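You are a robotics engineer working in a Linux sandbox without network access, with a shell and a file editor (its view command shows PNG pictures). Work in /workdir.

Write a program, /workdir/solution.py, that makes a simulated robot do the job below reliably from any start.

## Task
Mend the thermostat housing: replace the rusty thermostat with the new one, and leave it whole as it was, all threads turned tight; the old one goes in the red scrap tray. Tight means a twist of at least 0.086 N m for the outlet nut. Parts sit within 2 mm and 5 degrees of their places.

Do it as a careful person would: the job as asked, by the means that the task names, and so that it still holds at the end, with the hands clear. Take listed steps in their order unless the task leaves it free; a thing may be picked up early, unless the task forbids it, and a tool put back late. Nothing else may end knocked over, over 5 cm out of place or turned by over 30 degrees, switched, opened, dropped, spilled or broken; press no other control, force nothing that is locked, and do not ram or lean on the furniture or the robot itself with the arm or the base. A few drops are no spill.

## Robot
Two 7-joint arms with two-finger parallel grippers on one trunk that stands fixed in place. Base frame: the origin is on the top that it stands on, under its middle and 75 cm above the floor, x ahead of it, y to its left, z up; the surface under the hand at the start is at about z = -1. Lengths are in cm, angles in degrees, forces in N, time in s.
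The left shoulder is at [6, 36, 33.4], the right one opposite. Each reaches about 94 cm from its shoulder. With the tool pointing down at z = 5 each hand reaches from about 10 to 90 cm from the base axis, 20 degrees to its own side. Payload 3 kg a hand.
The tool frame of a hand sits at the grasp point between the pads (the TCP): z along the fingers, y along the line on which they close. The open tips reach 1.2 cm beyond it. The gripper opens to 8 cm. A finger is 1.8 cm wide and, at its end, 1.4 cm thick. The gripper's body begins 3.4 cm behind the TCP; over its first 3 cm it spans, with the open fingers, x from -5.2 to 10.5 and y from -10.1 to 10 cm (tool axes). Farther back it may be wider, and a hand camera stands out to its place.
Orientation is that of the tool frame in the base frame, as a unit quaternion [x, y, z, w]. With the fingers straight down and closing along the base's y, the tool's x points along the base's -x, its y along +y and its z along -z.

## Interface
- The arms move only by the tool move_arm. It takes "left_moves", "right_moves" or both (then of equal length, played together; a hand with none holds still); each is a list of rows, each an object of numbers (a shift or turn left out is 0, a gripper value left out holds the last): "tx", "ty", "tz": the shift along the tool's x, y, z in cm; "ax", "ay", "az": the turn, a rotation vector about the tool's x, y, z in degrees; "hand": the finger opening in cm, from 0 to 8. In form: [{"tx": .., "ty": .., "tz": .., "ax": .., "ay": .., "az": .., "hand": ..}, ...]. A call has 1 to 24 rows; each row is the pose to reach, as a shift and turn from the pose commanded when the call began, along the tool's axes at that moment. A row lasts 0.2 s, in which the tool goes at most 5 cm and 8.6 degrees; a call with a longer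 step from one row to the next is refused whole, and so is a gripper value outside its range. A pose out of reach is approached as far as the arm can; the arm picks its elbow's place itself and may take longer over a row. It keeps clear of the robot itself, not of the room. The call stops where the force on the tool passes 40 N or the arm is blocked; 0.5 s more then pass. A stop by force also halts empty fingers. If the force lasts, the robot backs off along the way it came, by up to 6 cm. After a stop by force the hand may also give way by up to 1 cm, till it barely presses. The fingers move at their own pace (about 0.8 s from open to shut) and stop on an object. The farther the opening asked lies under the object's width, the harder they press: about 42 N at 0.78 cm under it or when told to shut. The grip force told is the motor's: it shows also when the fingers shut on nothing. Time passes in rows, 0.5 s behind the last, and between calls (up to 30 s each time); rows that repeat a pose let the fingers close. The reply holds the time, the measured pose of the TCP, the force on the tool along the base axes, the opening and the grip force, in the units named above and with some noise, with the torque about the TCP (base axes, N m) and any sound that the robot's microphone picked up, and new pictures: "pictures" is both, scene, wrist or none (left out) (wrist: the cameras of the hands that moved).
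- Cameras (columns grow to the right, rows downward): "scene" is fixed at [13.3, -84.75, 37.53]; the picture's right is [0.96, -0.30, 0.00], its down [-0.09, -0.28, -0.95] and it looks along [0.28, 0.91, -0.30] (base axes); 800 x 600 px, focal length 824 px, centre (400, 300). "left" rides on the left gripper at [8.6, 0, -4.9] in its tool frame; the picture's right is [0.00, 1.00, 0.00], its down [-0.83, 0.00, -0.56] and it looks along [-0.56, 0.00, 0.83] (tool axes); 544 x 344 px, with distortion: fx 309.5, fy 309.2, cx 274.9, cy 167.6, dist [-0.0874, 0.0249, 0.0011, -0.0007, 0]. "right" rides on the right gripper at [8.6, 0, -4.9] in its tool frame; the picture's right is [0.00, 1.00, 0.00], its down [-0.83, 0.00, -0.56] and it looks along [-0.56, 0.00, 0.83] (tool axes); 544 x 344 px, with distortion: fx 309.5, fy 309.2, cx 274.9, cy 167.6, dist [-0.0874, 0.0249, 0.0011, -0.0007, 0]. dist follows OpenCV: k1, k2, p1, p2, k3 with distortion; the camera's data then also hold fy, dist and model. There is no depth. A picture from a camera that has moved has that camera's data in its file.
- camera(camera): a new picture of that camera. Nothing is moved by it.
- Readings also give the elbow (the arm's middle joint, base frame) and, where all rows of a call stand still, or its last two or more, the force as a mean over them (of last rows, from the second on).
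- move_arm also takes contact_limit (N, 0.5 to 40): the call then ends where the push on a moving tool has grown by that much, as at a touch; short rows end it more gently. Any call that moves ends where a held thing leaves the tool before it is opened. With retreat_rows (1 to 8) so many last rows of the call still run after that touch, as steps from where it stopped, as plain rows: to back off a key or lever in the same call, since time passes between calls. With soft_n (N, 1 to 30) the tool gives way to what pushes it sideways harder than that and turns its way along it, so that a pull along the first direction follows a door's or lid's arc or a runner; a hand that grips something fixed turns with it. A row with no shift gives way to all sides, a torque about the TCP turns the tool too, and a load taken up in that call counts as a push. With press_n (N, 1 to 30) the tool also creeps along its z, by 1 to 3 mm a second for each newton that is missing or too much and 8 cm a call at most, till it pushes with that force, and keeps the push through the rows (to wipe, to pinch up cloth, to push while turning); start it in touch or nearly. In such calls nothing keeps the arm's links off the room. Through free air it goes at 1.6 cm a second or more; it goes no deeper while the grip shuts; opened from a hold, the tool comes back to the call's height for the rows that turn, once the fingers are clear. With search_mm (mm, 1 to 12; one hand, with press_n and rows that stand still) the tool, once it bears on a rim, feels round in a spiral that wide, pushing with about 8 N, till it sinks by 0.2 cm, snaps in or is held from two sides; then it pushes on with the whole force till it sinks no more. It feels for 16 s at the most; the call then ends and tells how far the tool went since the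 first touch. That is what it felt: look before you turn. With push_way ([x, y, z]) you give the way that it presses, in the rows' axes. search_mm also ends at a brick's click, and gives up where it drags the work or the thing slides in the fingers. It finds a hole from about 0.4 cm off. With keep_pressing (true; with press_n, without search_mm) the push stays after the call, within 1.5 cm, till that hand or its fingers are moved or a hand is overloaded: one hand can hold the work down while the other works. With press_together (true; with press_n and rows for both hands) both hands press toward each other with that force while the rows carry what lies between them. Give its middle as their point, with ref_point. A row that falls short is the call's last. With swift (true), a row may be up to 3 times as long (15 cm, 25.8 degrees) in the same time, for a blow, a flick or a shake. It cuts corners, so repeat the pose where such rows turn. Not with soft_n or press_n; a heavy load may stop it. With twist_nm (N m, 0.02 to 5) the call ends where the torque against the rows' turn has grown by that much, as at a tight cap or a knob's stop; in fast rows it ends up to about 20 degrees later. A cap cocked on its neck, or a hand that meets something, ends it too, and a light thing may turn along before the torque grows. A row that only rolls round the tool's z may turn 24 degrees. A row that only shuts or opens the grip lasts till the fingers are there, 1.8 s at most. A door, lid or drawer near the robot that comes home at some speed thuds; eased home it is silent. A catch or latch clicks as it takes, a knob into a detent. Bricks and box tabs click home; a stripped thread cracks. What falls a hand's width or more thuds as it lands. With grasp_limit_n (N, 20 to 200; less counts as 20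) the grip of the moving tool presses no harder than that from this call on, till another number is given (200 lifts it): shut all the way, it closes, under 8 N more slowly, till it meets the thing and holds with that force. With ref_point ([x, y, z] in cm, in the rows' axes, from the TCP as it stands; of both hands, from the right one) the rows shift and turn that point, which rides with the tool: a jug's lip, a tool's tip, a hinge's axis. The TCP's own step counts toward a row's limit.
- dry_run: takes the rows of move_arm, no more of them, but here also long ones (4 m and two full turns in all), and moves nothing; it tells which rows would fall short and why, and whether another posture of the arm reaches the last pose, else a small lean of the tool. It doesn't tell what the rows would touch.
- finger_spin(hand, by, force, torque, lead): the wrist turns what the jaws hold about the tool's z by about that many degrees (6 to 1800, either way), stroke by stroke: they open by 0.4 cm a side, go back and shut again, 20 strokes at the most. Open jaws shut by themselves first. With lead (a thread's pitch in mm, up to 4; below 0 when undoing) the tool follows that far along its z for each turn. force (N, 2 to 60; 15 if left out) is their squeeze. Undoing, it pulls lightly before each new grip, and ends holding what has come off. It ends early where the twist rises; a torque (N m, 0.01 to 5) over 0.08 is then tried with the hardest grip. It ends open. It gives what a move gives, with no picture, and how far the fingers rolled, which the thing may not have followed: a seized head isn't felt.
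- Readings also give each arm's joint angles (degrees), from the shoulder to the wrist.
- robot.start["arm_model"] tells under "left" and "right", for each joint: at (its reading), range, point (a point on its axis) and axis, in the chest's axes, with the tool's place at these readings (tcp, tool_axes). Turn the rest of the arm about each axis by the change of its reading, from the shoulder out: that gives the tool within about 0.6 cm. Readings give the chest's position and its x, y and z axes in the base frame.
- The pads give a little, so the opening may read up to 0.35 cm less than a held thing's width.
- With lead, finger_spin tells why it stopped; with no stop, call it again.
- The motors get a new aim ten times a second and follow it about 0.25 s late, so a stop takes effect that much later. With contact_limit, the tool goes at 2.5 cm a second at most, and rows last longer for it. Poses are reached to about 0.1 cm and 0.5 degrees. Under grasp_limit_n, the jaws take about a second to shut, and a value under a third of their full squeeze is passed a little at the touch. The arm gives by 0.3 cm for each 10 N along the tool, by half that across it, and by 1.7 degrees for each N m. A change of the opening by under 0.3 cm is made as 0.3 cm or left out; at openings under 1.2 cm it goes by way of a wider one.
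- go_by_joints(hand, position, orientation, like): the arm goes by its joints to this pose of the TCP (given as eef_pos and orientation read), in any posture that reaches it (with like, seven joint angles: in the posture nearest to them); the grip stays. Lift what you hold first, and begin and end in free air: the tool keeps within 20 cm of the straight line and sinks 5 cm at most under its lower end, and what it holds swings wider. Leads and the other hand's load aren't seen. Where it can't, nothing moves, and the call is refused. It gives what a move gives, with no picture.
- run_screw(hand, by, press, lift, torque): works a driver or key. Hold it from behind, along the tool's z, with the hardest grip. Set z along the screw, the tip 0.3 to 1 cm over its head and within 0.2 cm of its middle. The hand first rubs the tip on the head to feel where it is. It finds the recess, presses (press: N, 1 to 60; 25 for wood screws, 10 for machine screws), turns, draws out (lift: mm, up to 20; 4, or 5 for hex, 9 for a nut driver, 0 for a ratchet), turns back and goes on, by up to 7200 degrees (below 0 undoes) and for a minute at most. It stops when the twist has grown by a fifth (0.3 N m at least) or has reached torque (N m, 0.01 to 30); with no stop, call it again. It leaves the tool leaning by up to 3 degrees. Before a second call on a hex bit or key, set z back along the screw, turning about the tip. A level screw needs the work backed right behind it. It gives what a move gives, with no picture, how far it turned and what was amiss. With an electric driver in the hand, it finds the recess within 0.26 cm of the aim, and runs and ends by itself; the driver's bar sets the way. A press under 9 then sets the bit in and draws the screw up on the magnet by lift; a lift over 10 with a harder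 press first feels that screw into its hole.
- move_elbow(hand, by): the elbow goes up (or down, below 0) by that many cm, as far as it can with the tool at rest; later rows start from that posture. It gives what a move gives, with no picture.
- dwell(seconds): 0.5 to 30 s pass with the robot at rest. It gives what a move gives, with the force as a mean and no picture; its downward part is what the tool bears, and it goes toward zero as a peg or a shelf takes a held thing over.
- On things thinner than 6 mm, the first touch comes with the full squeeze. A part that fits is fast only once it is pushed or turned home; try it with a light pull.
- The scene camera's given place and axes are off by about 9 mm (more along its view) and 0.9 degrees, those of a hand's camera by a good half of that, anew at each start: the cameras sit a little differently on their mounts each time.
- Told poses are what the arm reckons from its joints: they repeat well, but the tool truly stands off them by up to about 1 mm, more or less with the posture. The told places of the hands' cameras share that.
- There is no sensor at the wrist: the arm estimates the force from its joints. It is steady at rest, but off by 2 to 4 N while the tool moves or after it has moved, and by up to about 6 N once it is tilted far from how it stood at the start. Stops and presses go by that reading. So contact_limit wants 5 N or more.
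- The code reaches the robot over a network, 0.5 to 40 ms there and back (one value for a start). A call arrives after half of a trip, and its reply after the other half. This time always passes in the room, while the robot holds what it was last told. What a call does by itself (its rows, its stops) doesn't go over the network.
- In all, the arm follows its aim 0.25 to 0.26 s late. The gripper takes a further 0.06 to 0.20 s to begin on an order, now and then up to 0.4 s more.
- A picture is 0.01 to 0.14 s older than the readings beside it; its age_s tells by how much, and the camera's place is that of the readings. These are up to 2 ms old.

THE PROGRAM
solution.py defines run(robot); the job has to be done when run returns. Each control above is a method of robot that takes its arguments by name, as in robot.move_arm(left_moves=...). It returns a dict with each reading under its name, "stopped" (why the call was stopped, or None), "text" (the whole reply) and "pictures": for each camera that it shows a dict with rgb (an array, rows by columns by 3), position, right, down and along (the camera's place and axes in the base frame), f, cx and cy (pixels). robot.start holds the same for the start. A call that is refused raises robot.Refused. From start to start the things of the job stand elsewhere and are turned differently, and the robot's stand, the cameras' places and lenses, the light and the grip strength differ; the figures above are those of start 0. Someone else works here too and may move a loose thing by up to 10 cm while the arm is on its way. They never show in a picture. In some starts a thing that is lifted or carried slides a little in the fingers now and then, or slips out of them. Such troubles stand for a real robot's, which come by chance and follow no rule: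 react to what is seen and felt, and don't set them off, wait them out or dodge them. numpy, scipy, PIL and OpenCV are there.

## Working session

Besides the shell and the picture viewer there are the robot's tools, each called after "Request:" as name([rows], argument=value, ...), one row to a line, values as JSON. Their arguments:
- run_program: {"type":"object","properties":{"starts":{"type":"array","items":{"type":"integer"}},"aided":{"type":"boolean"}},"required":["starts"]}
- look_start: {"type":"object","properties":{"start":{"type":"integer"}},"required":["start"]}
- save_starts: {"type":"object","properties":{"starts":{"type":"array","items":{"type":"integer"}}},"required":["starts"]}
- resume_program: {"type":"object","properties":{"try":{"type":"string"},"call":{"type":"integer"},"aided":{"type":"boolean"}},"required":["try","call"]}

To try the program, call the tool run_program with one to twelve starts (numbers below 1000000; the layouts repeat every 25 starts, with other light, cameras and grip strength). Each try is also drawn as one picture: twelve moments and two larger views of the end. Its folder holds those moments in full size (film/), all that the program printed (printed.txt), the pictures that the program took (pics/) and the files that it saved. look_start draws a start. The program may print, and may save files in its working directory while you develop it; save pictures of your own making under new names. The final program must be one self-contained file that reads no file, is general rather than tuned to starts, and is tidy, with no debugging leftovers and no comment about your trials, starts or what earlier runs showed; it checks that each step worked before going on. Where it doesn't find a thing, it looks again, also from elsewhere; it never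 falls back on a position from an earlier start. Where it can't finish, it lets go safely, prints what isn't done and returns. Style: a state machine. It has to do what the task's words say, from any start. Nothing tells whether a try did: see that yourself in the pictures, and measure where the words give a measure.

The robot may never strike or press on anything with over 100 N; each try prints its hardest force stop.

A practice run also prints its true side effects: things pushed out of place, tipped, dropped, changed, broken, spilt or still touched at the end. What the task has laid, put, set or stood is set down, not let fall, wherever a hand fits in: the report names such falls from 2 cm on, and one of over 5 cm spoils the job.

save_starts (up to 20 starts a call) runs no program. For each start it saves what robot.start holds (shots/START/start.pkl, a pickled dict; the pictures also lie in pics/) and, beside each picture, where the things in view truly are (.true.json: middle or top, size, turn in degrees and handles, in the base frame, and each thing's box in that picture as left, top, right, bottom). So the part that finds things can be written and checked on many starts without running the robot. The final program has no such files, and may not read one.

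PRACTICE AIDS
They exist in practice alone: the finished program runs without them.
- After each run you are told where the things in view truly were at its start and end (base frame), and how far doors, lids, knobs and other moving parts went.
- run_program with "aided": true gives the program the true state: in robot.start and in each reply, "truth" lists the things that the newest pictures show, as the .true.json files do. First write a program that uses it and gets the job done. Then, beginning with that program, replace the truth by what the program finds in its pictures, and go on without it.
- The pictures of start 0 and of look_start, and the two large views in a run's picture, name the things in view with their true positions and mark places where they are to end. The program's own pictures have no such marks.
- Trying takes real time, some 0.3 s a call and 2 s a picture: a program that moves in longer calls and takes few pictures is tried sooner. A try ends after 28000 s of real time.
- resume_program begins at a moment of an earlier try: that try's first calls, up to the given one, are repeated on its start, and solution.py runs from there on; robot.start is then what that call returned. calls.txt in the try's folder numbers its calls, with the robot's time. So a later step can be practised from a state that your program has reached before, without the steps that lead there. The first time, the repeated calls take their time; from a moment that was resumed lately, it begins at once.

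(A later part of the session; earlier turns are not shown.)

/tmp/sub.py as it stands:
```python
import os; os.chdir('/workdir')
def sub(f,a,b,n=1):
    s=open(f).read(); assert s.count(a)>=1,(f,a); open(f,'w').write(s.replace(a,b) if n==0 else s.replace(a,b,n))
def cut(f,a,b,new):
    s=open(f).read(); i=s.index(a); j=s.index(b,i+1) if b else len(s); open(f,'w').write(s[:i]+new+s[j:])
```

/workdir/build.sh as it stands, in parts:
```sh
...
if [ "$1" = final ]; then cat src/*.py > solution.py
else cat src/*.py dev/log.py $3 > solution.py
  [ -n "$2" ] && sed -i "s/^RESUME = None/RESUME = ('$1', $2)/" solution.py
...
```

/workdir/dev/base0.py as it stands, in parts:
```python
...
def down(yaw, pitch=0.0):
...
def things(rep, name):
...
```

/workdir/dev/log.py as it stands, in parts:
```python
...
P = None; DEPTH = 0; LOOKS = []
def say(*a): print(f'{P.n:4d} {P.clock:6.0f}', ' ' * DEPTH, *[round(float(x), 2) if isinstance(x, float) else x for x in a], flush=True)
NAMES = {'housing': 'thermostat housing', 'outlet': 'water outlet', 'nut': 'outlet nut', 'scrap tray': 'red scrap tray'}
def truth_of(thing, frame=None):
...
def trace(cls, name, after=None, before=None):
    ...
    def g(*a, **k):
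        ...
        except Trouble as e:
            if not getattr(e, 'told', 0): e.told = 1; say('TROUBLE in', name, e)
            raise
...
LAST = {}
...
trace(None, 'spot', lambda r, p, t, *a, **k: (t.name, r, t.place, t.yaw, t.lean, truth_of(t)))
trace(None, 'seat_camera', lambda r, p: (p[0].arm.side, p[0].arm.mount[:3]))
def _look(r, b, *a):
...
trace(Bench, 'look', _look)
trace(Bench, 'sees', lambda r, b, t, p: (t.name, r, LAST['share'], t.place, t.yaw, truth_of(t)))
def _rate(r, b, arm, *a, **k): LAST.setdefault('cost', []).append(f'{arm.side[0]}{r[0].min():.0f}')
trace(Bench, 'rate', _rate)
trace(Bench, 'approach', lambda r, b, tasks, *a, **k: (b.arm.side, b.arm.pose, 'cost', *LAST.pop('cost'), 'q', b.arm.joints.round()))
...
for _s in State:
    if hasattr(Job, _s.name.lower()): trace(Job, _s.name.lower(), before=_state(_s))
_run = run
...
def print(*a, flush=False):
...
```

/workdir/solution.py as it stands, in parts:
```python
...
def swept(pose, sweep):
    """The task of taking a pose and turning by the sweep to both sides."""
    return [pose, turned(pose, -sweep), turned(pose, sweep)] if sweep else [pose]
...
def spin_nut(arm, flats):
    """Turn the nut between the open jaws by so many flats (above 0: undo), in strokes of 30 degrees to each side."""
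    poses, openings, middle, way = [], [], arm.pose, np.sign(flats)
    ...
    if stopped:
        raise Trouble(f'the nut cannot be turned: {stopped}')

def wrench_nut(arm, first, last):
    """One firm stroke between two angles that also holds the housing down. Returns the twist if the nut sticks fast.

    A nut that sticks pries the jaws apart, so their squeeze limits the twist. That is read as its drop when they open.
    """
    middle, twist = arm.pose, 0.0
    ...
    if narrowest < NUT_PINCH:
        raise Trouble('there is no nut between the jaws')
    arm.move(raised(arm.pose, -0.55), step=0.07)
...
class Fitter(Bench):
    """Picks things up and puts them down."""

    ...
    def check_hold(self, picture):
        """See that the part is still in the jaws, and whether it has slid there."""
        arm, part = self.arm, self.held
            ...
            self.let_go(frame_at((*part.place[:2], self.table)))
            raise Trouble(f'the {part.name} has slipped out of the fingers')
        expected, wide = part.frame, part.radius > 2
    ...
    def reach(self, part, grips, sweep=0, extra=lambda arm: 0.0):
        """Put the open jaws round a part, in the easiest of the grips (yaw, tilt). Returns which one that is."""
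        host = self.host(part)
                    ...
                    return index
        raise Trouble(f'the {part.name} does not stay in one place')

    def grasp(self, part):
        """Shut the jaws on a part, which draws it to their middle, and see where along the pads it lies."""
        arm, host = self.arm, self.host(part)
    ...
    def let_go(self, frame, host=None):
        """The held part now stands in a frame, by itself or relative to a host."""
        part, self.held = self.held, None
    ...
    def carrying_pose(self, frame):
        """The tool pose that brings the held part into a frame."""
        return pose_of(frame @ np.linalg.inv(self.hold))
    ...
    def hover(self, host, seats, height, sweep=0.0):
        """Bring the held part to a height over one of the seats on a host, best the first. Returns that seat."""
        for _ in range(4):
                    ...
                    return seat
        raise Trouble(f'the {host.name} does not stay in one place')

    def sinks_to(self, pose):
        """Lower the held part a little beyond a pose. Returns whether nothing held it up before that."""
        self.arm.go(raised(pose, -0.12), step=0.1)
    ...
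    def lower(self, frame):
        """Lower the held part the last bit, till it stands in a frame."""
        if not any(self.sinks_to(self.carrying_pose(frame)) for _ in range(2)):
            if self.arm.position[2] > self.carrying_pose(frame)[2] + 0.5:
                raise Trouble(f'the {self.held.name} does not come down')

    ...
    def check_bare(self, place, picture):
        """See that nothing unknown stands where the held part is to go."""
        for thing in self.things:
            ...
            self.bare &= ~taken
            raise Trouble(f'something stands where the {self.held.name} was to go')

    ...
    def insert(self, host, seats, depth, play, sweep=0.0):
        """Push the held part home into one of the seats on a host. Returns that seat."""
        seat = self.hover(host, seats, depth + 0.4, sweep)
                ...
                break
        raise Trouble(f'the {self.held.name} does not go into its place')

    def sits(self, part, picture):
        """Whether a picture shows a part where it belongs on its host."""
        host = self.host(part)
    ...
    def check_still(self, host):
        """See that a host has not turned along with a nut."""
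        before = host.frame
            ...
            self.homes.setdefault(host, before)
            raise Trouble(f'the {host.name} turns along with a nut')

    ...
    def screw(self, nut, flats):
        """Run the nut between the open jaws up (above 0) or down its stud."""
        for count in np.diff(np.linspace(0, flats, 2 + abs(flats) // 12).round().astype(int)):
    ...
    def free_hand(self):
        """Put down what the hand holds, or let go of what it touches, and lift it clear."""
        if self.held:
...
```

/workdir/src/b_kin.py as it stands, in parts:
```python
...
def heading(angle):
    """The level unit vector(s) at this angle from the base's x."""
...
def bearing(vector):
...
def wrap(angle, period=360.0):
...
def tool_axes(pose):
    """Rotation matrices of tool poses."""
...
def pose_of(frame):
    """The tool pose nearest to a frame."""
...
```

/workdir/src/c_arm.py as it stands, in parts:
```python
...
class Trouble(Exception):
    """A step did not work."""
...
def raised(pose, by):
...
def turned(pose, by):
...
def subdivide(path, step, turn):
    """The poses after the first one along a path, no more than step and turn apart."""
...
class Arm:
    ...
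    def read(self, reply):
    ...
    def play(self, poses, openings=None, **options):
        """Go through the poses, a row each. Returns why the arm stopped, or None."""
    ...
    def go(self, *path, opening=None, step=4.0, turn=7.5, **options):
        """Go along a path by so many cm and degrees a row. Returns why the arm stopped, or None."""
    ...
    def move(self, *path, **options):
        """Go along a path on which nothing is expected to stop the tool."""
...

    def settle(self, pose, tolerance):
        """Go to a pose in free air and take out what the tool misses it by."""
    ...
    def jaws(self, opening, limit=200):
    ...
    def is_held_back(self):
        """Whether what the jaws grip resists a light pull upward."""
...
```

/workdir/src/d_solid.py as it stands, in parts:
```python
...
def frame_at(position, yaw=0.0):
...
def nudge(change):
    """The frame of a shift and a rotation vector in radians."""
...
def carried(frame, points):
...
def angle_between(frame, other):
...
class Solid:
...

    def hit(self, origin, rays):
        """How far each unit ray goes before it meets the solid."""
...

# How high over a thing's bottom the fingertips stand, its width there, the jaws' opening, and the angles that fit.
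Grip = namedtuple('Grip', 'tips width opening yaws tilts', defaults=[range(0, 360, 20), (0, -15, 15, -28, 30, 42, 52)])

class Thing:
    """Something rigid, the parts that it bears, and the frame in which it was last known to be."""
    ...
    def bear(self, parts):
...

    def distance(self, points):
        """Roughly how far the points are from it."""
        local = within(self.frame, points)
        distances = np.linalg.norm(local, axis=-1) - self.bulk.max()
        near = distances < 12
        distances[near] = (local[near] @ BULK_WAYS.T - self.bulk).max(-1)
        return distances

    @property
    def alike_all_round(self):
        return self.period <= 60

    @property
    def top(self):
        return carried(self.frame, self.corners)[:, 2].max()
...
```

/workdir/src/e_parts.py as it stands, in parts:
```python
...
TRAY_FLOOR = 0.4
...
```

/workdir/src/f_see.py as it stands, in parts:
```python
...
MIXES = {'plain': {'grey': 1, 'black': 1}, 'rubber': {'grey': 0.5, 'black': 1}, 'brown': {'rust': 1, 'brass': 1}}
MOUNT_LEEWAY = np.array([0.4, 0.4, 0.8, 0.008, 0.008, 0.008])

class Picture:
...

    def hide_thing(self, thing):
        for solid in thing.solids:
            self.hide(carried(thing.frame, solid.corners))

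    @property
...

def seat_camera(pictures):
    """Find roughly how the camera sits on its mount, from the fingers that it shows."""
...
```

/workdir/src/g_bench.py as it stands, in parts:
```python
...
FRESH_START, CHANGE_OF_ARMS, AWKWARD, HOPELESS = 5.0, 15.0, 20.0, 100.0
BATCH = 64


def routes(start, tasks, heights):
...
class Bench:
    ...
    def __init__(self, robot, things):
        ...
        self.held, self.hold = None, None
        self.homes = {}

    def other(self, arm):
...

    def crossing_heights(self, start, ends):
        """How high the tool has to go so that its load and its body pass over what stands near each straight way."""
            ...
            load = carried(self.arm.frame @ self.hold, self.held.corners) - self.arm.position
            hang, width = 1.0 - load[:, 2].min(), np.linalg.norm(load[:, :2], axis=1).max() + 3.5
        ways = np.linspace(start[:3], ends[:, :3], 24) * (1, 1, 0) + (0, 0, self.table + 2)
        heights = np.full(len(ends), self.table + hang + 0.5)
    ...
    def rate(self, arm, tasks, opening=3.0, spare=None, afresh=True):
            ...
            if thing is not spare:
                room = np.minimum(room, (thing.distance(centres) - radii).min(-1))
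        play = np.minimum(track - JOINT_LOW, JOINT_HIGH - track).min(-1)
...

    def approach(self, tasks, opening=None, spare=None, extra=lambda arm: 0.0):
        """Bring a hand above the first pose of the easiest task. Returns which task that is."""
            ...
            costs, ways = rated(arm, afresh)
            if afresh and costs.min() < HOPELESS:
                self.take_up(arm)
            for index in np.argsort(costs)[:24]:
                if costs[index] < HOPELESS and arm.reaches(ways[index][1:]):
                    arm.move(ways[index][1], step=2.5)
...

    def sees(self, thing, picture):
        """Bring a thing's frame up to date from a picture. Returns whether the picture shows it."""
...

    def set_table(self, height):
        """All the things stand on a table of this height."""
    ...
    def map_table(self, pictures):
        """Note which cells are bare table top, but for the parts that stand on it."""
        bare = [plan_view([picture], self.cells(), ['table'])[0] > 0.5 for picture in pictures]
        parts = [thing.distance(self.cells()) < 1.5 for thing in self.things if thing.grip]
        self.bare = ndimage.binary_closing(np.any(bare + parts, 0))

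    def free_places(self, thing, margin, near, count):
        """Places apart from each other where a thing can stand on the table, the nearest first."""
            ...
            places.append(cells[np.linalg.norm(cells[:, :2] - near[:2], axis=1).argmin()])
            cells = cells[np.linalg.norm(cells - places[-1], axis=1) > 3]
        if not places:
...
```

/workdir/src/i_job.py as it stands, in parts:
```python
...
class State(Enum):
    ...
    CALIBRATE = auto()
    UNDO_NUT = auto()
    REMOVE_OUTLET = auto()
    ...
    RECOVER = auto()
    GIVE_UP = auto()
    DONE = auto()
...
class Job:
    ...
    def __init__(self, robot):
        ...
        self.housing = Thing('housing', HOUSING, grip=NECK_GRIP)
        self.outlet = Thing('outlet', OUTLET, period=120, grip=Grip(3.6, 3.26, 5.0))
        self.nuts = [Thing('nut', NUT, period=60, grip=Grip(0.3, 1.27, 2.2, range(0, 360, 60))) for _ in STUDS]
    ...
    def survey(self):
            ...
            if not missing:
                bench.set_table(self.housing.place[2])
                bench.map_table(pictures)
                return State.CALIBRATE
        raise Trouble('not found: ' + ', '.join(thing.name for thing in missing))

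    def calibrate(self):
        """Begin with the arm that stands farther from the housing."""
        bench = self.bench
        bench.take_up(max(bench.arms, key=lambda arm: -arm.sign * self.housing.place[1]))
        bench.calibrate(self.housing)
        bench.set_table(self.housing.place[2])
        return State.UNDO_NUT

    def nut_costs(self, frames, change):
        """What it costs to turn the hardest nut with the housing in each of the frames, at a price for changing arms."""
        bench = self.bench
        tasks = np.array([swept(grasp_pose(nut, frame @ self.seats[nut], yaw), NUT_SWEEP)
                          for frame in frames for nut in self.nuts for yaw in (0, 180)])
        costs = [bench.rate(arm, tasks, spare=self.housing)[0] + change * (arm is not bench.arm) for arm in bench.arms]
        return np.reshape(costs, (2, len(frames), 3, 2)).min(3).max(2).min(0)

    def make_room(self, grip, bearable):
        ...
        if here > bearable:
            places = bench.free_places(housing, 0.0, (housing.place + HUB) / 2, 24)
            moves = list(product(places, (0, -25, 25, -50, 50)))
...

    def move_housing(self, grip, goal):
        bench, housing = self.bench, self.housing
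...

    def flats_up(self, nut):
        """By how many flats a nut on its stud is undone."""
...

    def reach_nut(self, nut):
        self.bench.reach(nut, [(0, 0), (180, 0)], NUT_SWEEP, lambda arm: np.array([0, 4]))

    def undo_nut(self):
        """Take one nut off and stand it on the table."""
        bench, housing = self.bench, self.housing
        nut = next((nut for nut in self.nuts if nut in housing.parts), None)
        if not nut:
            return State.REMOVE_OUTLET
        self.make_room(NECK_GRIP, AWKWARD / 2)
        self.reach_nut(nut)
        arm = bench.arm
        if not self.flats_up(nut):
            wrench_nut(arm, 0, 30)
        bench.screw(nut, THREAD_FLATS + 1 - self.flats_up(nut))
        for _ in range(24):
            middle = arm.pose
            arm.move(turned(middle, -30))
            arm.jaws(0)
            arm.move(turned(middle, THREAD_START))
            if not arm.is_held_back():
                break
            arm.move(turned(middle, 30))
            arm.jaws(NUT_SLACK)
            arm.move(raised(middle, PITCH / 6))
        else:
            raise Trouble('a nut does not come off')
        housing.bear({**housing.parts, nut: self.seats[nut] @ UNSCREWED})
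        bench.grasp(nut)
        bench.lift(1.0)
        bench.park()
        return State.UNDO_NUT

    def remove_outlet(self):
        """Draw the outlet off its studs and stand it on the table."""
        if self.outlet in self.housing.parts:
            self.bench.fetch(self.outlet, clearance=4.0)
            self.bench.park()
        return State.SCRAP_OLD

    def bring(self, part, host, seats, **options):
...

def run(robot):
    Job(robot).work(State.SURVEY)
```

```bash
cd /workdir && cp -r src /tmp/src_v36 && cat > /tmp/e.py <<'E'
exec(open('/tmp/sub.py').read())
# ---- solids
f='src/d_solid.py'
cut(f,'# How high over a thing','class Thing','''# How high over a thing's bottom the fingertips stand, its width there, the jaws' opening, the angles that fit,
# and how far the fingers may slant from the axis of a thing that has fallen over.
Grip = namedtuple('Grip', 'tips width opening yaws tilts slant',
                  defaults=[range(0, 360, 20), (0, -15, 15, -28, 30, 42, 52), 180])


''')
sub(f,'''        distances[near] = (local[near] @ BULK_WAYS.T - self.bulk).max(-1)
        return distances
''','''        distances[near] = (local[near] @ BULK_WAYS.T - self.bulk).max(-1)
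        close = distances < closely
        distances[close] = np.min([solid.distance(local[close]) for solid in self.solids], 0)
        return distances

    @property
    def wide(self):
        return self.radius > 2
''')
sub(f,'''    def distance(self, points):
        """Roughly how far the points are from it."""''','''    def distance(self, points, closely=-np.inf):
        """Roughly how far the points are from its bulk; those that are closely by it, from its very solids."""''')
sub(f,'''    def hit(self, origin, rays):''','''    def distance(self, points):
        """At least how far the points are from the solid."""
        return (points @ self.faces[:, :3].T + self.faces[:, 3]).max(-1)

    def hit(self, origin, rays):''')
# ---- seeing
f='src/f_see.py'
sub(f,'''def seat_camera(pictures):''','''def likely_places(pictures, part, others, low, high):
    """The places in a box where the pictures show most of a part's paint that is not another thing's."""
    paint = part.solids[0].paint
    for picture, thing in product(pictures, others):
        picture.hide_thing(thing, ('plain', *LOOKALIKES[paint]))
    cell = 0.3 * part.radius ** 0.5
    grid = np.stack(np.meshgrid(*(np.arange(*ends, cell) for ends in zip(low, high)), indexing='ij'), -1)
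    votes = np.prod([0.2 + plan_view([picture], grid.reshape(len(grid), -1, 3), [paint])[0] for picture in pictures], 0)
    votes = ndimage.gaussian_filter(votes.reshape(grid.shape[:3]), 0.4 * part.radius / cell, mode='constant')
    peaks = votes == ndimage.maximum_filter(votes, 5)
    return grid[peaks][np.argsort(-votes[peaks])[:30]]


def tumble(pictures, part, others, place):
    """Turn a part about a place into the way that it lies in the pictures. Returns how well it matches them."""
    results = []
    for lean, roll in product(range(0, 181, 30), range(0, part.period, 30)):
        for way in np.linspace(0, 360, max(1, round(12 * heading(lean)[1])), endpoint=False):
            turn = frame_at(place, way) @ nudge([0, 0, 0, 0, np.radians(lean), 0]) @ frame_at(0, roll)
            part.frame = turn @ frame_at(-part.corners.mean(0))
            results.append((align(pictures, part, others, (1, 1, 1, 20, 20, 20), reaches=(20, 12, 7, 4)), part.frame))
    for _, part.frame in sorted(results, key=lambda result: -result[0])[:8]:
        results.append((align(pictures, part, others, (1, 1, 1, 20, 20, 20)), part.frame))
    share, part.frame = max(results, key=lambda result: result[0])
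    return share


def seat_camera(pictures):''')
sub(f,'''    def hide_thing(self, thing):
        for solid in thing.solids:
            self.hide(carried(thing.frame, solid.corners))
''','''    def hide_thing(self, thing, paints=None):
        for solid in thing.solids:
            if paints is None or solid.paint in paints:
                self.hide(carried(thing.frame, solid.corners))
''')
sub(f,'''MOUNT_LEEWAY =''','''LOOKALIKES = {'grey': ('grey', 'rubber'), 'black': ('black', 'rubber'),
              'brass': ('brass', 'brown'), 'brown': ('brass', 'brown')}
MOUNT_LEEWAY =''')
# ---- bench
f='src/g_bench.py'
sub(f,'''        self.homes = {}
''','''        self.homes, self.lost = {}, []
''')
sub(f,'''    def crossing_heights(''','''    def stands(self, thing):
        return thing.lean < 15 and abs(thing.place[2] - self.table) < 0.3

    def detach(self, part):
        """A part is no longer where it was: in the hand, on a host or on the table."""
        host = self.host(part)
        part.frame = self.frame(part)
        if part is self.held:
            part.frame, self.held = self.arm.frame @ self.hold, None
        elif host is part:
            self.things.remove(part)
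        else:
            host.bear({other: frame for other, frame in host.parts.items() if other is not part})

    def lose(self, part, why):
        """Note that a part has to be searched for. Returns the trouble to raise."""
        self.detach(part)
        self.lost.append(part)
        return Trouble(f'the {part.name} {why}')

    def crossing_heights(''')
sub(f,'''            hang, width = 1.0 - load[:, 2].min(), np.linalg.norm(load[:, :2], axis=1).max() + 3.5
''','''            span = np.linalg.norm(load[:, :2], axis=1).max()
            hang, width = 1.0 - load[:, 2].min() + span * (self.held.lean > 15), span + 3.5
''')
sub(f,"room = np.minimum(room, (thing.distance(centres) - radii).min(-1))","room = np.minimum(room, (thing.distance(centres, 3.0) - radii).min(-1))")
sub(f,"extra=lambda arm: 0.0):","extra=lambda arm: 0.0, limit=HOPELESS):")
sub(f,"if afresh and costs.min() < HOPELESS:","if afresh and costs.min() < limit:")
sub(f,"if costs[index] < HOPELESS and","if costs[index] < limit and")
cut(f,'    def sees(self','    def set_table','''    def views(self, place, heights, spare=None):
        """Pictures of a place from three sides, each with the jaws at another opening."""
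        arm = self.arm
        for yaw, opening in ((50, 7.0), (130, 4.0), (210, 1.5)):
            tasks = view_tasks(place, -arm.sign * (yaw + np.arange(-30, 31, 15)), heights)
            rises = tasks[:, 0, 2] - tasks[0, 0, 2]
            with suppress(OutOfReach):
                self.approach(tasks, opening, spare, lambda other: rises + HOPELESS * (other is not arm))
                arm.jaws(opening)
                yield self.look()

    def sees(self, thing, *pictures):
        """Bring a thing's frame up to date from pictures. Returns whether they show it."""
        before, others = thing.frame, self.around(thing)
        rise = 0.0 if self.arm.calibrated else 1.0
        seen = align(pictures, thing, others, (0.7, 0.7, rise, 0, 0, 5)) > 0.45
        if not seen:
            frames = [frame_at(before[:3, 3], yaw) @ frame_at(-before[:3, 3]) @ before
                      for yaw in np.arange(0, thing.period, 10) - thing.period // 20 * 10]
            seen = (spot(pictures, thing, frames, (18, 18), others, 8, rise) > 0.25
                    and align(pictures, thing, others, (0.7, 0.7, rise, 0, 0, 5)) > 0.5)
        thing.frame = frame_at((0, 0, before[2, 3] - thing.place[2])) @ thing.frame if seen else before
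        return seen

    def guesses(self, thing):
        """Places on the table at which to look for a thing: where it was, then ever farther from there."""
        places = np.array([(*place, self.table) for place in [thing.place[:2], *product((12, 30), (-35, 0, 35))]])
        return places[np.argsort(np.linalg.norm(places - thing.place, axis=1))]

    def find(self, thing):
        """Look for a thing, from elsewhere if need be. Returns whether it was in view where it was thought to be."""
        place = thing.place
        if self.sees(thing, self.look()):
            return np.linalg.norm(thing.place - place) < 1.5
        if not any(self.sees(thing, picture) for picture in self.views(place, FAR_VIEW)):
            raise self.lose(thing, 'is not to be seen')
        return False

    def search(self, thing, hint):
        """Look all over the table for a lost thing. Returns whether it was found."""
        last = thing.frame
        for guess in self.guesses(thing):
            pictures = list(self.views(guess, FAR_VIEW))
            thing.frame = frame_at(guess, bearing(last[:, 0]))
            if pictures and (thing.wide and self.sees(thing, *pictures) or self.traces(thing, pictures, hint)):
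                if self.stands(thing):
                    turn = wrap(thing.yaw - bearing(last[:, 0]), thing.period)
                    thing.frame = frame_at((*thing.place[:2], self.table), bearing(last[:, 0]) + turn)
                self.lost.remove(thing)
                self.things.append(thing)
                return
        thing.frame = last
        raise Trouble(f'the {thing.name} is nowhere to be seen')

    def traces(self, part, pictures, hint):
        """Take a close look wherever the pictures show a fallen part's paint, and at a hint. Returns whether it lies there."""
        if part.period > 120:
            return False
        places = likely_places(pictures, part, self.things, part.place - (22, 22, part.radius), part.place + (22, 22, 15))
        bare = self.cells()[self.bare]
        places = [place for place in places if np.linalg.norm((bare - place)[:, :2], axis=1).min() < 2]
        for place in places[:1] + [hint] + places[1:3]:
            pictures = list(self.views(place, np.add(NEAR_VIEW, part.radius)))
            if len(pictures) > 1:
                if place is not hint:
                    place = likely_places(pictures, part, self.things, place - 3 * part.radius, place + 3 * part.radius)[0]
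                if tumble(pictures, part, self.things, place) > 0.6:
                    return True
        return False

    def calibrate(self, thing):
        """Measure the camera's mount from views round a thing; the first camera also measures the table's height."""
        arm = self.arm
        sights = [(picture, thing.place) for picture in self.views(thing.place + (0, 0, 4), (10, 14, 20, 28), thing)
                  if self.sees(thing, picture)]
        if len(sights) < 2 or np.ptp([place for _, place in sights], axis=0).max() > 1.5:
            self.find(thing)
            raise Trouble(f'the {thing.name} was not seen in one place from two sides')
        pictures, freedom = [picture for picture, _ in sights], (1, 1, not self.other(arm).calibrated, 0, 0, 5)
        if align(pictures, thing, self.around(thing), freedom, calibrate=True, reaches=(16, 10, 6, 4, 3, 2, 2)) < 0.45:
            raise Trouble(f'the views of the {thing.name} do not agree')
        arm.calibrated = True

''')
sub(f,'''"""Look all over the table for a lost thing. Returns whether it was found."""''','''"""Look all over the table for a lost thing, and see how it lies."""''')
sub(f,'BATCH = 64\n','BATCH = 64\nNEAR_VIEW, FAR_VIEW = (6, 10, 15, 22), (22, 32)\n')
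sub(f,'''        """Note which cells are bare table top, but for the parts that stand on it."""''','''        """Note which cells are bare table top, but for the low things that stand on it."""''')
sub(f,'''        parts = [thing.distance(self.cells()) < 1.5 for thing in self.things if thing.grip]
        self.bare = ndimage.binary_closing(np.any(bare + parts, 0))''','''        covered = [thing.distance(self.cells()) < 1.5 for thing in self.things if thing.top < HUB[2]]
        self.bare = ndimage.binary_closing(np.any(bare + covered, 0))''')
sub(f,'def free_places(self, thing, margin, near, count):','def free_places(self, thing, margin, near, count, apart):')
sub(f,'axis=1) > 3]','axis=1) > apart]')
E
python /tmp/e.py
cat > src/h_hand.py <<'E'


# ---------------------------------------------------------------- handling things

TIGHT_TWIST, WRENCH_SQUEEZE = 0.086, 28
# A nut is turned with the fingertips this much higher than it is carried, clear of its flange.
TURNING_RISE = 0.22
# Where a part that does not go in is tried next, in steps of the play of its fit.
PECKS = np.vstack([np.zeros((2, 2)), heading(np.arange(6) * 60), 1.8 * heading(np.arange(10) * 36)])
PARKING_YAWS = range(0, 360, 60)
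# How far the tool may tilt to either side: with room under it, and ever nearer to the table.
TILT_RANGES = [(-40, 60), (-28, 52), (-22, 45), (-15, 35)]

# Where a part is to go: frames to choose from and their prices, the thing that is to bear it,
# whether the tool has to be upright there, and how far it has to turn to both sides.
Goal = namedtuple('Goal', 'frames prices host upright sweep', defaults=[0.0, None, False, 0.0])


def swept(pose, sweep):
    """The task of taking a pose and turning by the sweep to both sides."""
    return [pose, turned(pose, -sweep), turned(pose, sweep)] if sweep else [pose]


def tip_reach(slant):
    """How far the fingertips reach beyond the TCP along a way that slants from them."""
    return abs(heading(slant)) @ (1.2, 0.9)


def slant_of(frame, yaw, tilt):
    """The angle from a part's axis to the fingers that grip it: the tool's tilt once the part is upright."""
    lean = np.arctan2(frame[:2, 2] @ heading(bearing(frame[:, 0]) + yaw), frame[2, 2])
    return wrap(tilt - np.degrees(lean))


def grasp_pose(part, frame, yaw, tilt=0.0):
    """The pose that grasps a part which lies in this frame: a wide one by its top if that is in reach, else by its foot."""
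    slant = slant_of(frame, yaw, tilt)
    x, y, z = carried(frame, (0, 0, part.grip.tips + tip_reach(slant) if part.wide and abs(slant) < 90 else 0.3))
    floor = carried(frame, part.corners)[:, 2].min()
    return np.array([x, y, max(z, floor + 0.3 + tip_reach(tilt)), bearing(frame[:, 0]) + yaw, tilt])


def spin_nut(arm, flats):
    """Turn the nut between the open jaws by so many flats (above 0: undo), in strokes of 30 degrees to each side."""
    poses, openings, middle, way = [], [], arm.pose, np.sign(flats)
    for _ in range(abs(flats)):
        poses += [turned(middle, way * angle) for angle in (10, -10, -30)]
        for angle in (-30, -10, 10, 30, 30):
            poses.append(turned(raised(middle, way * PITCH * (angle + 30) / 360), way * angle))
        openings += [NUT_SLACK] * 3 + [NUT_PINCH] * 4 + [NUT_SLACK]
        middle = raised(middle, way * PITCH / 6)
    stopped = arm.play(poses + [turned(middle, way * 15), middle], openings, grasp_limit_n=200)
    if stopped:
        raise Trouble(f'the nut cannot be turned: {stopped}')


def wrench_nut(arm, first, last):
    """One firm stroke between two angles that also holds the housing down. Returns the twist if the nut sticks fast.

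    A nut that sticks pries the jaws apart, so their squeeze limits the twist. That is read as its drop when they open.
    """
    middle, stuck = arm.pose, False
    arm.move(turned(middle, first), opening=NUT_SLACK, turn=20)
    narrowest = arm.jaws(0, WRENCH_SQUEEZE)
    if narrowest < NUT_PINCH:
        raise Trouble('there is no nut between the jaws')
    arm.move(raised(arm.pose, -0.45), step=0.06)
    for pose in subdivide([arm.pose, turned(arm.pose, last - first)], 1, 15):
        arm.move(pose)
        narrowest = min(narrowest, arm.gap)
        stuck = last < first and arm.gap > narrowest + 0.05
        if stuck:
            break
    arm.move(raised(arm.pose, 0.35), step=0.2)
    twist = arm.twist
    arm.jaws(NUT_SLACK)
    twist -= arm.twist
    arm.move(middle if stuck else raised(middle, PITCH * (last - first) / 360))
    return twist if stuck else 0.0


class Fitter(Bench):
    """Picks things up and puts them down."""

    def look(self, arm=None):
        picture = super().look(arm)
        if self.held:
            self.check_hold(picture)
        return picture

    def check_hold(self, picture):
        """See that the part is still in the jaws, and whether it has slid there."""
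        arm, part = self.arm, self.held
        if arm.gap < part.grip.width - 0.35:
            raise self.lose(part, 'has slipped out of the fingers')
        expected = part.frame
        freedom = (0.3, 0.1, 0.3, 1, 8, 3) if part.wide else (0, 0, 0.3, 0, 0, 0)
        share = align([picture], part, self.things, freedom, arm.pose[3], reaches=(16, 10, 6, 4, 3, 2))
        if share > 0.55 and np.linalg.norm(carried(part.frame - expected, part.corners), axis=1).max() > 0.12:
            self.hold = np.linalg.inv(arm.frame) @ part.frame
        part.frame = arm.frame @ self.hold

    def reach(self, part, grips, extra, sweep=0.0, limit=HOPELESS):
        """Put the open jaws round a part, in the easiest of the grips (yaw, tilt)."""
        host = self.host(part)
        for _ in range(5):
            tasks = [swept(grasp_pose(part, self.frame(part), *grip), sweep) for grip in grips]
            index = self.approach(tasks, part.grip.opening, host, extra, limit)
            above = carried(self.frame(part), part.corners)[:, 2].max() - tasks[index][0][2] + 1.8
            if not self.arm.calibrated:
                self.calibrate(host)
            elif self.find(host):
                self.arm.lower(raised(grasp_pose(part, self.frame(part), *grips[index]), above))
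                if self.find(host):
                    pose = grasp_pose(part, self.frame(part), *grips[index])
                    self.arm.settle(raised(pose, above), 0.08)
                    self.arm.lower(pose, step=0.3)
                    self.arm.settle(pose, 0.06)
                    return
        raise Trouble(f'the {part.name} does not stay in one place')

    def grasp(self, part):
        """Shut the jaws on a part, which draws it to their middle, and see where along the pads it lies."""
        arm = self.arm
        excess = arm.jaws(0) - part.grip.width
        if not -0.25 < excess < (0.3 if self.frame(part)[2, 2] > 0.9 else 1.0):
            raise self.lose(part, 'is not in the jaws as it should be')
        self.detach(part)
        spin = (bearing(part.frame[:3, :3].T @ arm.axes[:, 1]) - 90) * part.alike_all_round
        hold = np.linalg.inv(arm.frame) @ part.frame @ frame_at(0, spin)
        hold[1, 3] = 0
        part.frame = arm.frame @ hold
        if align([self.look()], part, self.things, (0.2, 0, 0, 0, 0, 0), arm.pose[3]) > 0.7:
            hold = np.linalg.inv(arm.frame) @ part.frame
        self.held, self.hold = part, hold

    def lift(self, part):
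        """Take the part between the jaws and draw it gently out of what it sits in."""
        self.grasp(part)
        self.arm.move(raised(self.arm.pose, 4.0 if part.wide and not self.stands(part) else 1.0), step=0.6)
        self.look()

    def carrying_pose(self, frame):
        """The tool pose that brings the held part into a frame."""
        return pose_of(frame @ np.linalg.inv(self.hold))

    def onward(self, part, goal, tilts):
        """What it costs to bring a part to a goal: by arm, by yaw and tilt of the grip, and by frame."""
        yaws = [0] if part.alike_all_round or not goal.host else part.grip.yaws
        tasks = np.array([swept(grasp_pose(part, frame, yaw, tilt), goal.sweep)
                          for yaw, tilt, frame in product(yaws, tilts, goal.frames)])
        costs = [self.rate(arm, tasks, part.grip.opening, goal.host or part)[0] for arm in self.arms]
        return np.reshape(costs, (2, len(yaws), len(tilts), -1)) + goal.prices

    def fetch(self, part, goal, bearable=HOPELESS):
        """Pick a part up in a grip that also gets it to a goal, unless that adds more to the cost than is bearable."""
        tilts = [0] if goal.upright or self.host(part) is not part else part.grip.tilts
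        costs = self.onward(part, goal, tilts).min(3) + np.abs([tilts] * len(part.grip.yaws)) / 5
        self.reach(part, list(product(part.grip.yaws, tilts)), lambda arm: costs[self.arms.index(arm)].ravel(),
                   limit=min(costs.min() + bearable, HOPELESS))
        self.lift(part)

    def parking(self, part, near):
        """Frames in which a part can stand on the table, apart from everything."""
        places = self.free_places(part, 1.0 + 2.0 / part.radius, near, 28, 2.0 + part.radius)
        return [frame_at(place, yaw) for place, yaw in product(places, PARKING_YAWS)]

    def stopover(self, part, goal):
        """Places on the table, priced by what it costs to take a part from there to a goal."""
        frames, tilts = self.parking(part, HUB), [0] if goal.upright else part.grip.tilts
        costs = self.onward(part, Goal(frames), tilts) + self.onward(part, goal, tilts).min((1, 3), keepdims=True)
        prices = costs.min((0, 1, 2)).reshape(-1, len(PARKING_YAWS)).min(1)
        return Goal(frames, prices.repeat(len(PARKING_YAWS)))

    def shift(self, part, goal):
        """Take a part and stand it on the table."""
        self.fetch(part, goal)
        self.set_down(goal)

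    def bring(self, part, goal):
        """Take a part in a grip that gets it to a goal, by way of the table if that is easier."""
        try:
            self.fetch(part, goal, AWKWARD)
        except OutOfReach:
            self.shift(part, self.stopover(part, goal))
            self.fetch(part, goal)

    def stand_up(self, part):
        """Pick a fallen part up with the tool tilted its way, and put it down with the tool tilted back."""
        turns = (0, 180) if 8 < part.lean < 172 else range(0, 360, 30)
        grips = list(product(bearing(part.frame[:, 2]) - part.yaw + turns, (0, 15, *np.ravel(TILT_RANGES))))
        slants = np.array([slant_of(part.frame, *grip) for grip in grips])
        left = abs(slants - np.clip(slants, *TILT_RANGES[2]))
        self.reach(part, grips, lambda arm: (left - left.min()) * 0.7 + abs(slants) / 10
                   + HOPELESS * (abs(slants) > part.grip.slant))
        self.lift(part)
        self.park()

    def hover(self, host, seats, height, sweep=0.0):
        """Bring the held part to a height over one of the seats on a host, best the first. Returns that seat."""
        for _ in range(4):
            tasks = [swept(self.carrying_pose(host.frame @ seat), sweep) for seat in seats]
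            seat = seats[self.approach(tasks, None, host, lambda arm: 4.0 * (np.arange(len(seats)) > 0))]
            if self.find(host):
                self.arm.move(raised(self.carrying_pose(host.frame @ seat), height), step=1.0)
                if self.find(host):
                    return seat
        raise Trouble(f'the {host.name} does not stay in one place')

    def sinks_to(self, pose):
        """Lower the held part a little beyond a pose. Returns whether nothing held it up before that."""
        self.arm.go(raised(pose, -0.12), step=0.1)
        return self.arm.position[2] < pose[2] + 0.18

    def lower(self, frame):
        """Lower the held part the last bit, till it stands in a frame."""
        if not any(self.sinks_to(self.carrying_pose(frame)) for _ in range(2)):
            if self.arm.position[2] > self.carrying_pose(frame)[2] + 0.5:
                raise Trouble(f'the {self.held.name} does not come down')

    def let_go(self, frame, host=None):
        """The held part now stands in a frame, by itself or relative to a host."""
        part, self.held = self.held, None
        if host:
            host.bear({**host.parts, part: frame})
        else:
            part.frame = frame
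            self.things.append(part)

    def release(self, frame, host=None):
        arm, opening = self.arm, self.held.grip.opening
        self.let_go(frame, host)
        arm.move(raised(arm.pose, 0.1))
        arm.jaws(opening)
        arm.move(raised(arm.pose, 3.5), step=1.0)

    def set_down(self, goal):
        """Put the held part on the table, in the easiest of a goal's frames."""
        part, tasks = self.held, [[self.carrying_pose(frame)] for frame in goal.frames]
        frame = goal.frames[self.approach(tasks, part.grip.opening, extra=lambda arm: goal.prices)]
        self.check_bare(frame[:3, 3], self.look())
        self.arm.lower(raised(self.carrying_pose(frame), 0.6))
        self.look()
        self.lower(frame)
        self.release(frame)
        if not self.stands(part):
            raise self.lose(part, 'was put down askew')
        self.find(part)

    def check_bare(self, place, picture):
        """See that nothing unknown stands where the held part is to go."""
        for thing in self.things:
            picture.hide_thing(thing)
        picture.clear = cv2.erode(picture.clear, np.ones((15, 15)))
        cells = self.cells()
        taken = (plan_view([picture], cells, ['table'])[0] < 0.05) & self.bare
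        if np.sum(taken & (np.linalg.norm(cells - place, axis=2) < self.held.radius + 2)) > self.held.radius:
            self.bare &= ~taken
            raise Trouble(f'something stands where the {self.held.name} was to go')

    def stance(self, tilt):
        """The frame of the held part over the origin, with the tool at a tilt and as low as a table lets it come."""
        frame = np.eye(4)
        frame[:3] = tool_axes((0, 0, 0, 0, tilt)) @ self.hold[:3]
        lowest = min(carried(frame, self.held.corners)[:, 2].min(), -0.15 - tip_reach(tilt))
        frame[:3, 3] = 0, 0, frame[2, 3] - lowest
        return frame

    def park(self):
        """Put the held part on a free piece of the table, as nearly upright as the hand can."""
        slant = self.carrying_pose(np.eye(4))[4]
        tilts = np.unique([np.clip(slant, *ends) for ends in TILT_RANGES])
        places = self.parking(self.held, (self.arm.position + HUB) / 2)
        left = abs(tilts - slant).repeat(len(places))
        self.set_down(Goal([place @ self.stance(tilt) for tilt, place in product(tilts, places)], left - left.min()))

    def insert(self, host, seats, depth, play, sweep=0.0):
        """Push the held part home into one of the seats on a host. Returns that seat."""
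        seat = self.hover(host, seats, depth + 0.4, sweep)
        for peck in PECKS:
            pose = self.carrying_pose(host.frame @ seat) + (*play * peck, 0, 0, 0)
            self.arm.settle(raised(pose, depth + 0.15), play / 3)
            if all(self.sinks_to(raised(pose, height)) for height in (depth - 0.5, 0) if height >= 0):
                self.look()
                return seat
            self.arm.move(raised(pose, depth + 0.4), step=0.4)
            if not self.find(host):
                break
        raise Trouble(f'the {self.held.name} does not go into its place')

    def sits(self, part, picture):
        """Whether a picture shows a part where it belongs on its host."""
        host = self.host(part)
        if not self.sees(host, picture):
            return False
        part.frame = seat = self.frame(part)
        hiding = [Thing(other.name, other.solids, self.frame(other)) for other in host.parts if other is not part]
        share = align([picture], part, hiding, (0.3, 0.3, 0.3, 4, 4, 4) if part.wide else (0, 0, 0.3, 0, 0, 4))
        off = np.linalg.norm(carried(part.frame - seat, part.corners.mean(0)))
        return share > 0.4 and off < 0.2 and part.lean < 3.5

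    def check_still(self, host):
        """See that a host has not turned along with a nut."""
        before = host.frame
        if not self.sees(host, self.look()) or angle_between(before, host.frame) > 8:
            self.homes.setdefault(host, before)
            raise Trouble(f'the {host.name} turns along with a nut')

    def note_turn(self, nut, flats):
        host = self.host(nut)
        frame = host.parts[nut].copy()
        frame[2, 3] = max(frame[2, 3] + flats * PITCH / 6, NUT_SEAT)
        host.bear({**host.parts, nut: frame})
        self.check_still(host)

    def screw(self, nut, flats):
        """Run the nut between the open jaws up (above 0) or down its stud."""
        for count in np.diff(np.linspace(0, flats, 2 + abs(flats) // 12).round().astype(int)):
            spin_nut(self.arm, count)
            self.note_turn(nut, count)

    def free_hand(self):
        """Put down what the hand holds, or let go of what it touches, and lift it clear."""
        if self.held:
            self.arm.jaws(0)
            self.look()
            self.park()
        else:
            self.arm.jaws(min(self.arm.gap + 0.7, 8))
            self.arm.move(raised(self.arm.pose, np.clip(HUB[2] - self.arm.pose[2], 0, 4)), step=1.0)
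E
cat > /tmp/e.py <<'E'
exec(open('/tmp/sub.py').read())
sub('src/c_arm.py','''    def settle(self''','''    def lower(self, pose, step=0.5):
        """Go down to a pose slowly, ready to stop at a touch."""
        self.move(pose, step=step, contact_limit=14)

    def settle(self''')
f='src/i_job.py'
sub(f,'''    UNDO_NUT = auto()''','''    CHOOSE = auto()
    UNDO_NUT = auto()''')
sub(f,'''    GIVE_UP = auto()''','''    SEARCH = auto()
    STAND_UP = auto()
    GIVE_UP = auto()''')
sub(f,"grip=Grip(3.6, 3.26, 5.0))","grip=Grip(3.6, 3.26, 5.0, slant=85))")
sub(f,'''        bench.set_table(self.housing.place[2])
        return State.UNDO_NUT
''','''        bench.set_table(self.housing.place[2])
        return State.CHOOSE

    def choose(self):
        """Tell the next step from what stands where."""
        bench, fitted = self.bench, self.housing.parts
        opening, loose_nut = self.new not in fitted, any(nut in fitted and nut not in self.twists for nut in self.nuts)
        due = {State.SEARCH: bench.lost,
               State.CALIBRATE: not any(arm.calibrated for arm in bench.arms),
               State.STAND_UP: not all(map(bench.stands, bench.things)),
               State.UNDO_NUT: opening and loose_nut,
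               State.REMOVE_OUTLET: opening and self.outlet in fitted,
               State.SCRAP_OLD: self.old not in self.tray.parts,
               State.FIT_NEW: opening,
               State.FIT_OUTLET: self.outlet not in fitted,
               State.TIGHTEN_NUT: loose_nut,
               State.FIT_NUT: len(self.twists) < len(self.nuts),
               State.PUT_BACK: self.housing in bench.homes}
        return next((state for state in due if due[state]), State.INSPECT)
''')
sub(f,"(housing.place + HUB) / 2, 24)","(housing.place + HUB) / 2, 24, 3.0)")
cut(f,'    def move_housing','    def flats_up','''    def move_housing(self, grip, frame):
        bench, housing = self.bench, self.housing
        housing.grip, goal = grip, Goal([frame], host=housing)
        bench.fetch(housing, goal)
        bench.homes.setdefault(housing, frame_at((*housing.place[:2], bench.table), housing.yaw))
        bench.set_down(goal)

''')
cut(f,'    def reach_nut','def run(robot)','''    def reach_nut(self, nut):
        self.bench.reach(nut, [(0, 0), (180, 0)], lambda arm: np.array([0, 4]), NUT_SWEEP)
        self.bench.arm.move(raised(self.bench.arm.pose, TURNING_RISE))

    def undo_nut(self):
        """Take one nut off and stand it on the table."""
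        bench, housing = self.bench, self.housing
        nut = next(nut for nut in self.nuts if nut in housing.parts)
        if all(nut in housing.parts and not self.flats_up(nut) for nut in self.nuts[-1:]):
            self.make_room(NECK_GRIP, AWKWARD / 2)
        self.reach_nut(nut)
        arm = bench.arm
        if not self.flats_up(nut):
            wrench_nut(arm, 0, 30)
        bench.screw(nut, THREAD_FLATS + 1 - self.flats_up(nut))
        for flat in range(24):
            middle = arm.pose if flat else raised(arm.pose, -TURNING_RISE)
            arm.move(turned(middle, -30))
            arm.jaws(0)
            arm.move(turned(middle, THREAD_START))
            if not arm.is_held_back():
                break
            arm.move(turned(middle, 30))
            arm.jaws(NUT_SLACK)
            arm.move(raised(middle, PITCH / 6))
        else:
            raise Trouble('a nut does not come off')
        housing.bear({**housing.parts, nut: self.seats[nut] @ UNSCREWED})
        bench.lift(nut)
        bench.park()
        return State.CHOOSE

    def remove_outlet(self):
        """Draw the outlet off its studs and stand it on the table."""
        self.bench.shift(self.outlet, Goal(self.bench.parking(self.outlet, (self.housing.place + HUB) / 2)))
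        return State.CHOOSE

    def is_scrapped(self):
        """Whether the hand camera shows the rusty thermostat in the scrap tray."""
        self.bench.find(self.tray)
        inside = np.stack(np.meshgrid(np.arange(-6.0, 7), np.arange(-4.0, 5), 2.5), -1)[:, :, 0]
        return np.sum(plan_view([self.bench.look()], carried(self.tray.frame, inside), ['rust'])[0] > 0.4) >= 5

    def scrap_old(self):
        """Stand the rusty thermostat in the scrap tray."""
        bench, tray = self.bench, self.tray
        seats = [frame_at((x, 0, TRAY_FLOOR), yaw) for x in (0, -2, 2) for yaw in self.old.grip.yaws]
        bench.bring(self.old, Goal(tray.frame @ seats, host=tray))
        seat = bench.hover(tray, seats, 0.6)
        bench.lower(tray.frame @ seat)
        bench.release(seat, tray)
        if not self.is_scrapped():
            raise bench.lose(self.old, 'is not in the scrap tray')
        return State.CHOOSE

    def fit(self, part, seats, depth):
        bench, housing = self.bench, self.housing
        bench.bring(part, Goal(housing.frame @ seats, host=housing, upright=True))
        bench.release(bench.insert(housing, seats, depth, 0.14), housing)
        if not bench.sits(part, bench.look()):
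            raise bench.lose(part, 'does not sit right')

    def fit_new(self):
        """Seat the new thermostat."""
        self.fit(self.new, [frame_at((0, 0, THERMOSTAT_SEAT), yaw) for yaw in self.new.grip.yaws], 0.45)
        return State.CHOOSE

    def fit_outlet(self):
        """Slide the outlet back over the studs."""
        self.make_room(BODY_GRIP, 1.5 * AWKWARD)
        self.fit(self.outlet, [self.seats[self.outlet]], STUD_TOP - OUTLET_SEAT)
        return State.CHOOSE

    def fit_nut(self):
        """Start one nut on its thread."""
        bench, housing = self.bench, self.housing
        nut = next(nut for nut in self.nuts if nut not in housing.parts)
        seats = [self.seats[nut] @ UNSCREWED @ frame_at(0, yaw) for yaw in (0, 180)]
        bench.bring(nut, Goal(housing.frame @ seats, host=housing, upright=True, sweep=NUT_SWEEP))
        bench.insert(housing, seats, 0.4, 0.09, NUT_SWEEP)
        arm = bench.arm
        middle = turned(raised(arm.pose, 0.1), -THREAD_START)
        arm.move(turned(middle, -30))
        if not arm.is_held_back():
            raise Trouble('a nut has not caught its thread')
        bench.let_go(seats[0] @ frame_at(0, -THREAD_START), housing)
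        arm.jaws(NUT_SLACK)
        arm.move(raised(middle, TURNING_RISE))
        return State.TIGHTEN_NUT

    def tighten_nut(self):
        """Run the started nut down and turn it till the twist says that it is tight."""
        bench = self.bench
        nut = next(nut for nut in self.nuts if nut in self.housing.parts and nut not in self.twists)
        if np.linalg.norm(bench.arm.position - grasp_pose(nut, bench.frame(nut), 0)[:3]) > 0.6:
            self.reach_nut(nut)
        bench.screw(nut, min(LAST_FLATS - self.flats_up(nut), 0))
        for _ in range(3 * LAST_FLATS):
            twist = wrench_nut(bench.arm, 30, -30)
            bench.note_turn(nut, -1)
            if twist > 1.2 * TIGHT_TWIST:
                break
        else:
            raise Trouble('a nut does not get tight')
        self.housing.bear({**self.housing.parts, nut: self.seats[nut]})
        bench.arm.move(raised(bench.arm.pose, 3.5), step=1.0)
        if not bench.sits(nut, bench.look()):
            raise Trouble('a nut does not bear on the outlet')
        self.twists[nut] = twist
        return State.CHOOSE

    def put_back(self):
        """Return the housing to where it was taken from."""
        self.move_housing(NECK_GRIP, self.bench.homes[self.housing])
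        del self.bench.homes[self.housing]
        return State.CHOOSE

    def inspect(self):
        self.bench.withdraw()
        print('Done. Twists of the nuts:', ', '.join(f'{twist:.2f} N m' for twist in self.twists.values()))
        return State.DONE

    def recover(self):
        """Empty the hand after a step that failed."""
        if not self.bench.arm or self.failures[self.interrupted] > PATIENCE:
            return State.GIVE_UP
        self.bench.free_hand()
        return State.CHOOSE

    def search(self):
        """Find a lost thing. The rusty thermostat stays where it lies if that is in the scrap tray."""
        bench, thing = self.bench, self.bench.lost[-1]
        if not bench.arm.calibrated and self.housing in bench.things:
            bench.calibrate(self.housing)
        bench.search(thing, self.housing.place + (0, 0, OUTLET_SEAT))
        if bench.stands(thing):
            del self.failures[State.STAND_UP]
        if thing is self.old and self.tray.distance(carried(thing.frame, thing.corners.mean(0)[None])) < 0:
            bench.detach(thing)
            self.tray.bear({thing: np.linalg.inv(self.tray.frame) @ thing.frame})
        return State.CHOOSE

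    def stand_up(self):
        """Stand a fallen part on the table."""
        self.bench.stand_up(next(thing for thing in self.bench.things if not self.bench.stands(thing)))
        return State.CHOOSE

    def give_up(self):
        """Let go safely and tell what is left."""
        if self.bench.arm:
            with suppress(Trouble, self.bench.robot.Refused):
                self.bench.free_hand()
                self.bench.withdraw()
        done = {'scrapping the rusty thermostat': self.old in self.tray.parts,
                'seating the new thermostat': self.new in self.housing.parts,
                'refitting the outlet': self.new in self.housing.parts and self.outlet in self.housing.parts,
                'tightening the nuts': len(self.twists) == len(self.nuts),
                'putting the housing back': self.housing not in self.bench.homes}
        print('Not done:', ', '.join(step for step in done if not done[step]) or 'the last inspection')
        return State.DONE

    def work(self, state):
        while state is not State.DONE:
            try:
                state = getattr(self, state.name.lower())()
            except (Trouble, self.bench.robot.Refused) as trouble:
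                print(f'{state.name}: {trouble}')
                if state is not State.RECOVER:
                    self.interrupted = state
                self.failures[self.interrupted] += 1
                state = State.RECOVER


''')
sub(f,"if all(nut in housing.parts and not self.flats_up(nut) for nut in self.nuts[-1:]):","if self.flats_up(self.nuts[-1]) < THREAD_FLATS / 2:")
f='dev/log.py'
sub(f,"lambda r, b, t, p: (t.name, r, LAST['share']","lambda r, b, t, *p: (t.name, r, LAST['share']")
sub(f,"trace(None, 'seat_camera'","""trace(None, 'tumble', lambda r, p, t, o, place: (t.name, r, 'at', place, t.place, 'lean', t.lean, 'way', bearing(t.frame[:, 2]), truth_of(t)))
trace(None, 'likely_places', lambda r, p, t, *a: (t.name, len(p), *r[:4], 'true', *[(x.get('centre', x.get('top')), x.get('tilt', 0)) for x in P.truth if x['name'] == NAMES.get(t.name, t.name)]))
trace(None, 'seat_camera'""")
sub(f,"def _rate(r, b, arm, *a, **k): LAST.setdefault('cost', []).append(f'{arm.side[0]}{r[0].min():.0f}')\ntrace(Bench, 'rate', _rate)","""_rt = Bench.rate
def _rate(b, arm, *a, **k):
    LAST['in'] = LAST.get('in', 0) + 1
    r = _rt(b, arm, *a, **k)
    LAST['in'] -= 1
    if not LAST['in']: LAST.setdefault('cost', []).append(f'{arm.side[0]}{r[0].min():.0f}')
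    return r
Bench.rate = _rate""")
sub(f,"say('TROUBLE in', name, e)","say('TROUBLE in', name, e, *LAST.pop('cost', []))")
sub(f,"    if hasattr(Job, _s.name.lower()): trace","    if hasattr(Job, _s.name.lower()) and _s.name != 'CHOOSE': trace")
E
python /tmp/e.py; ./build.sh
```

```text
1846 solution.py
```

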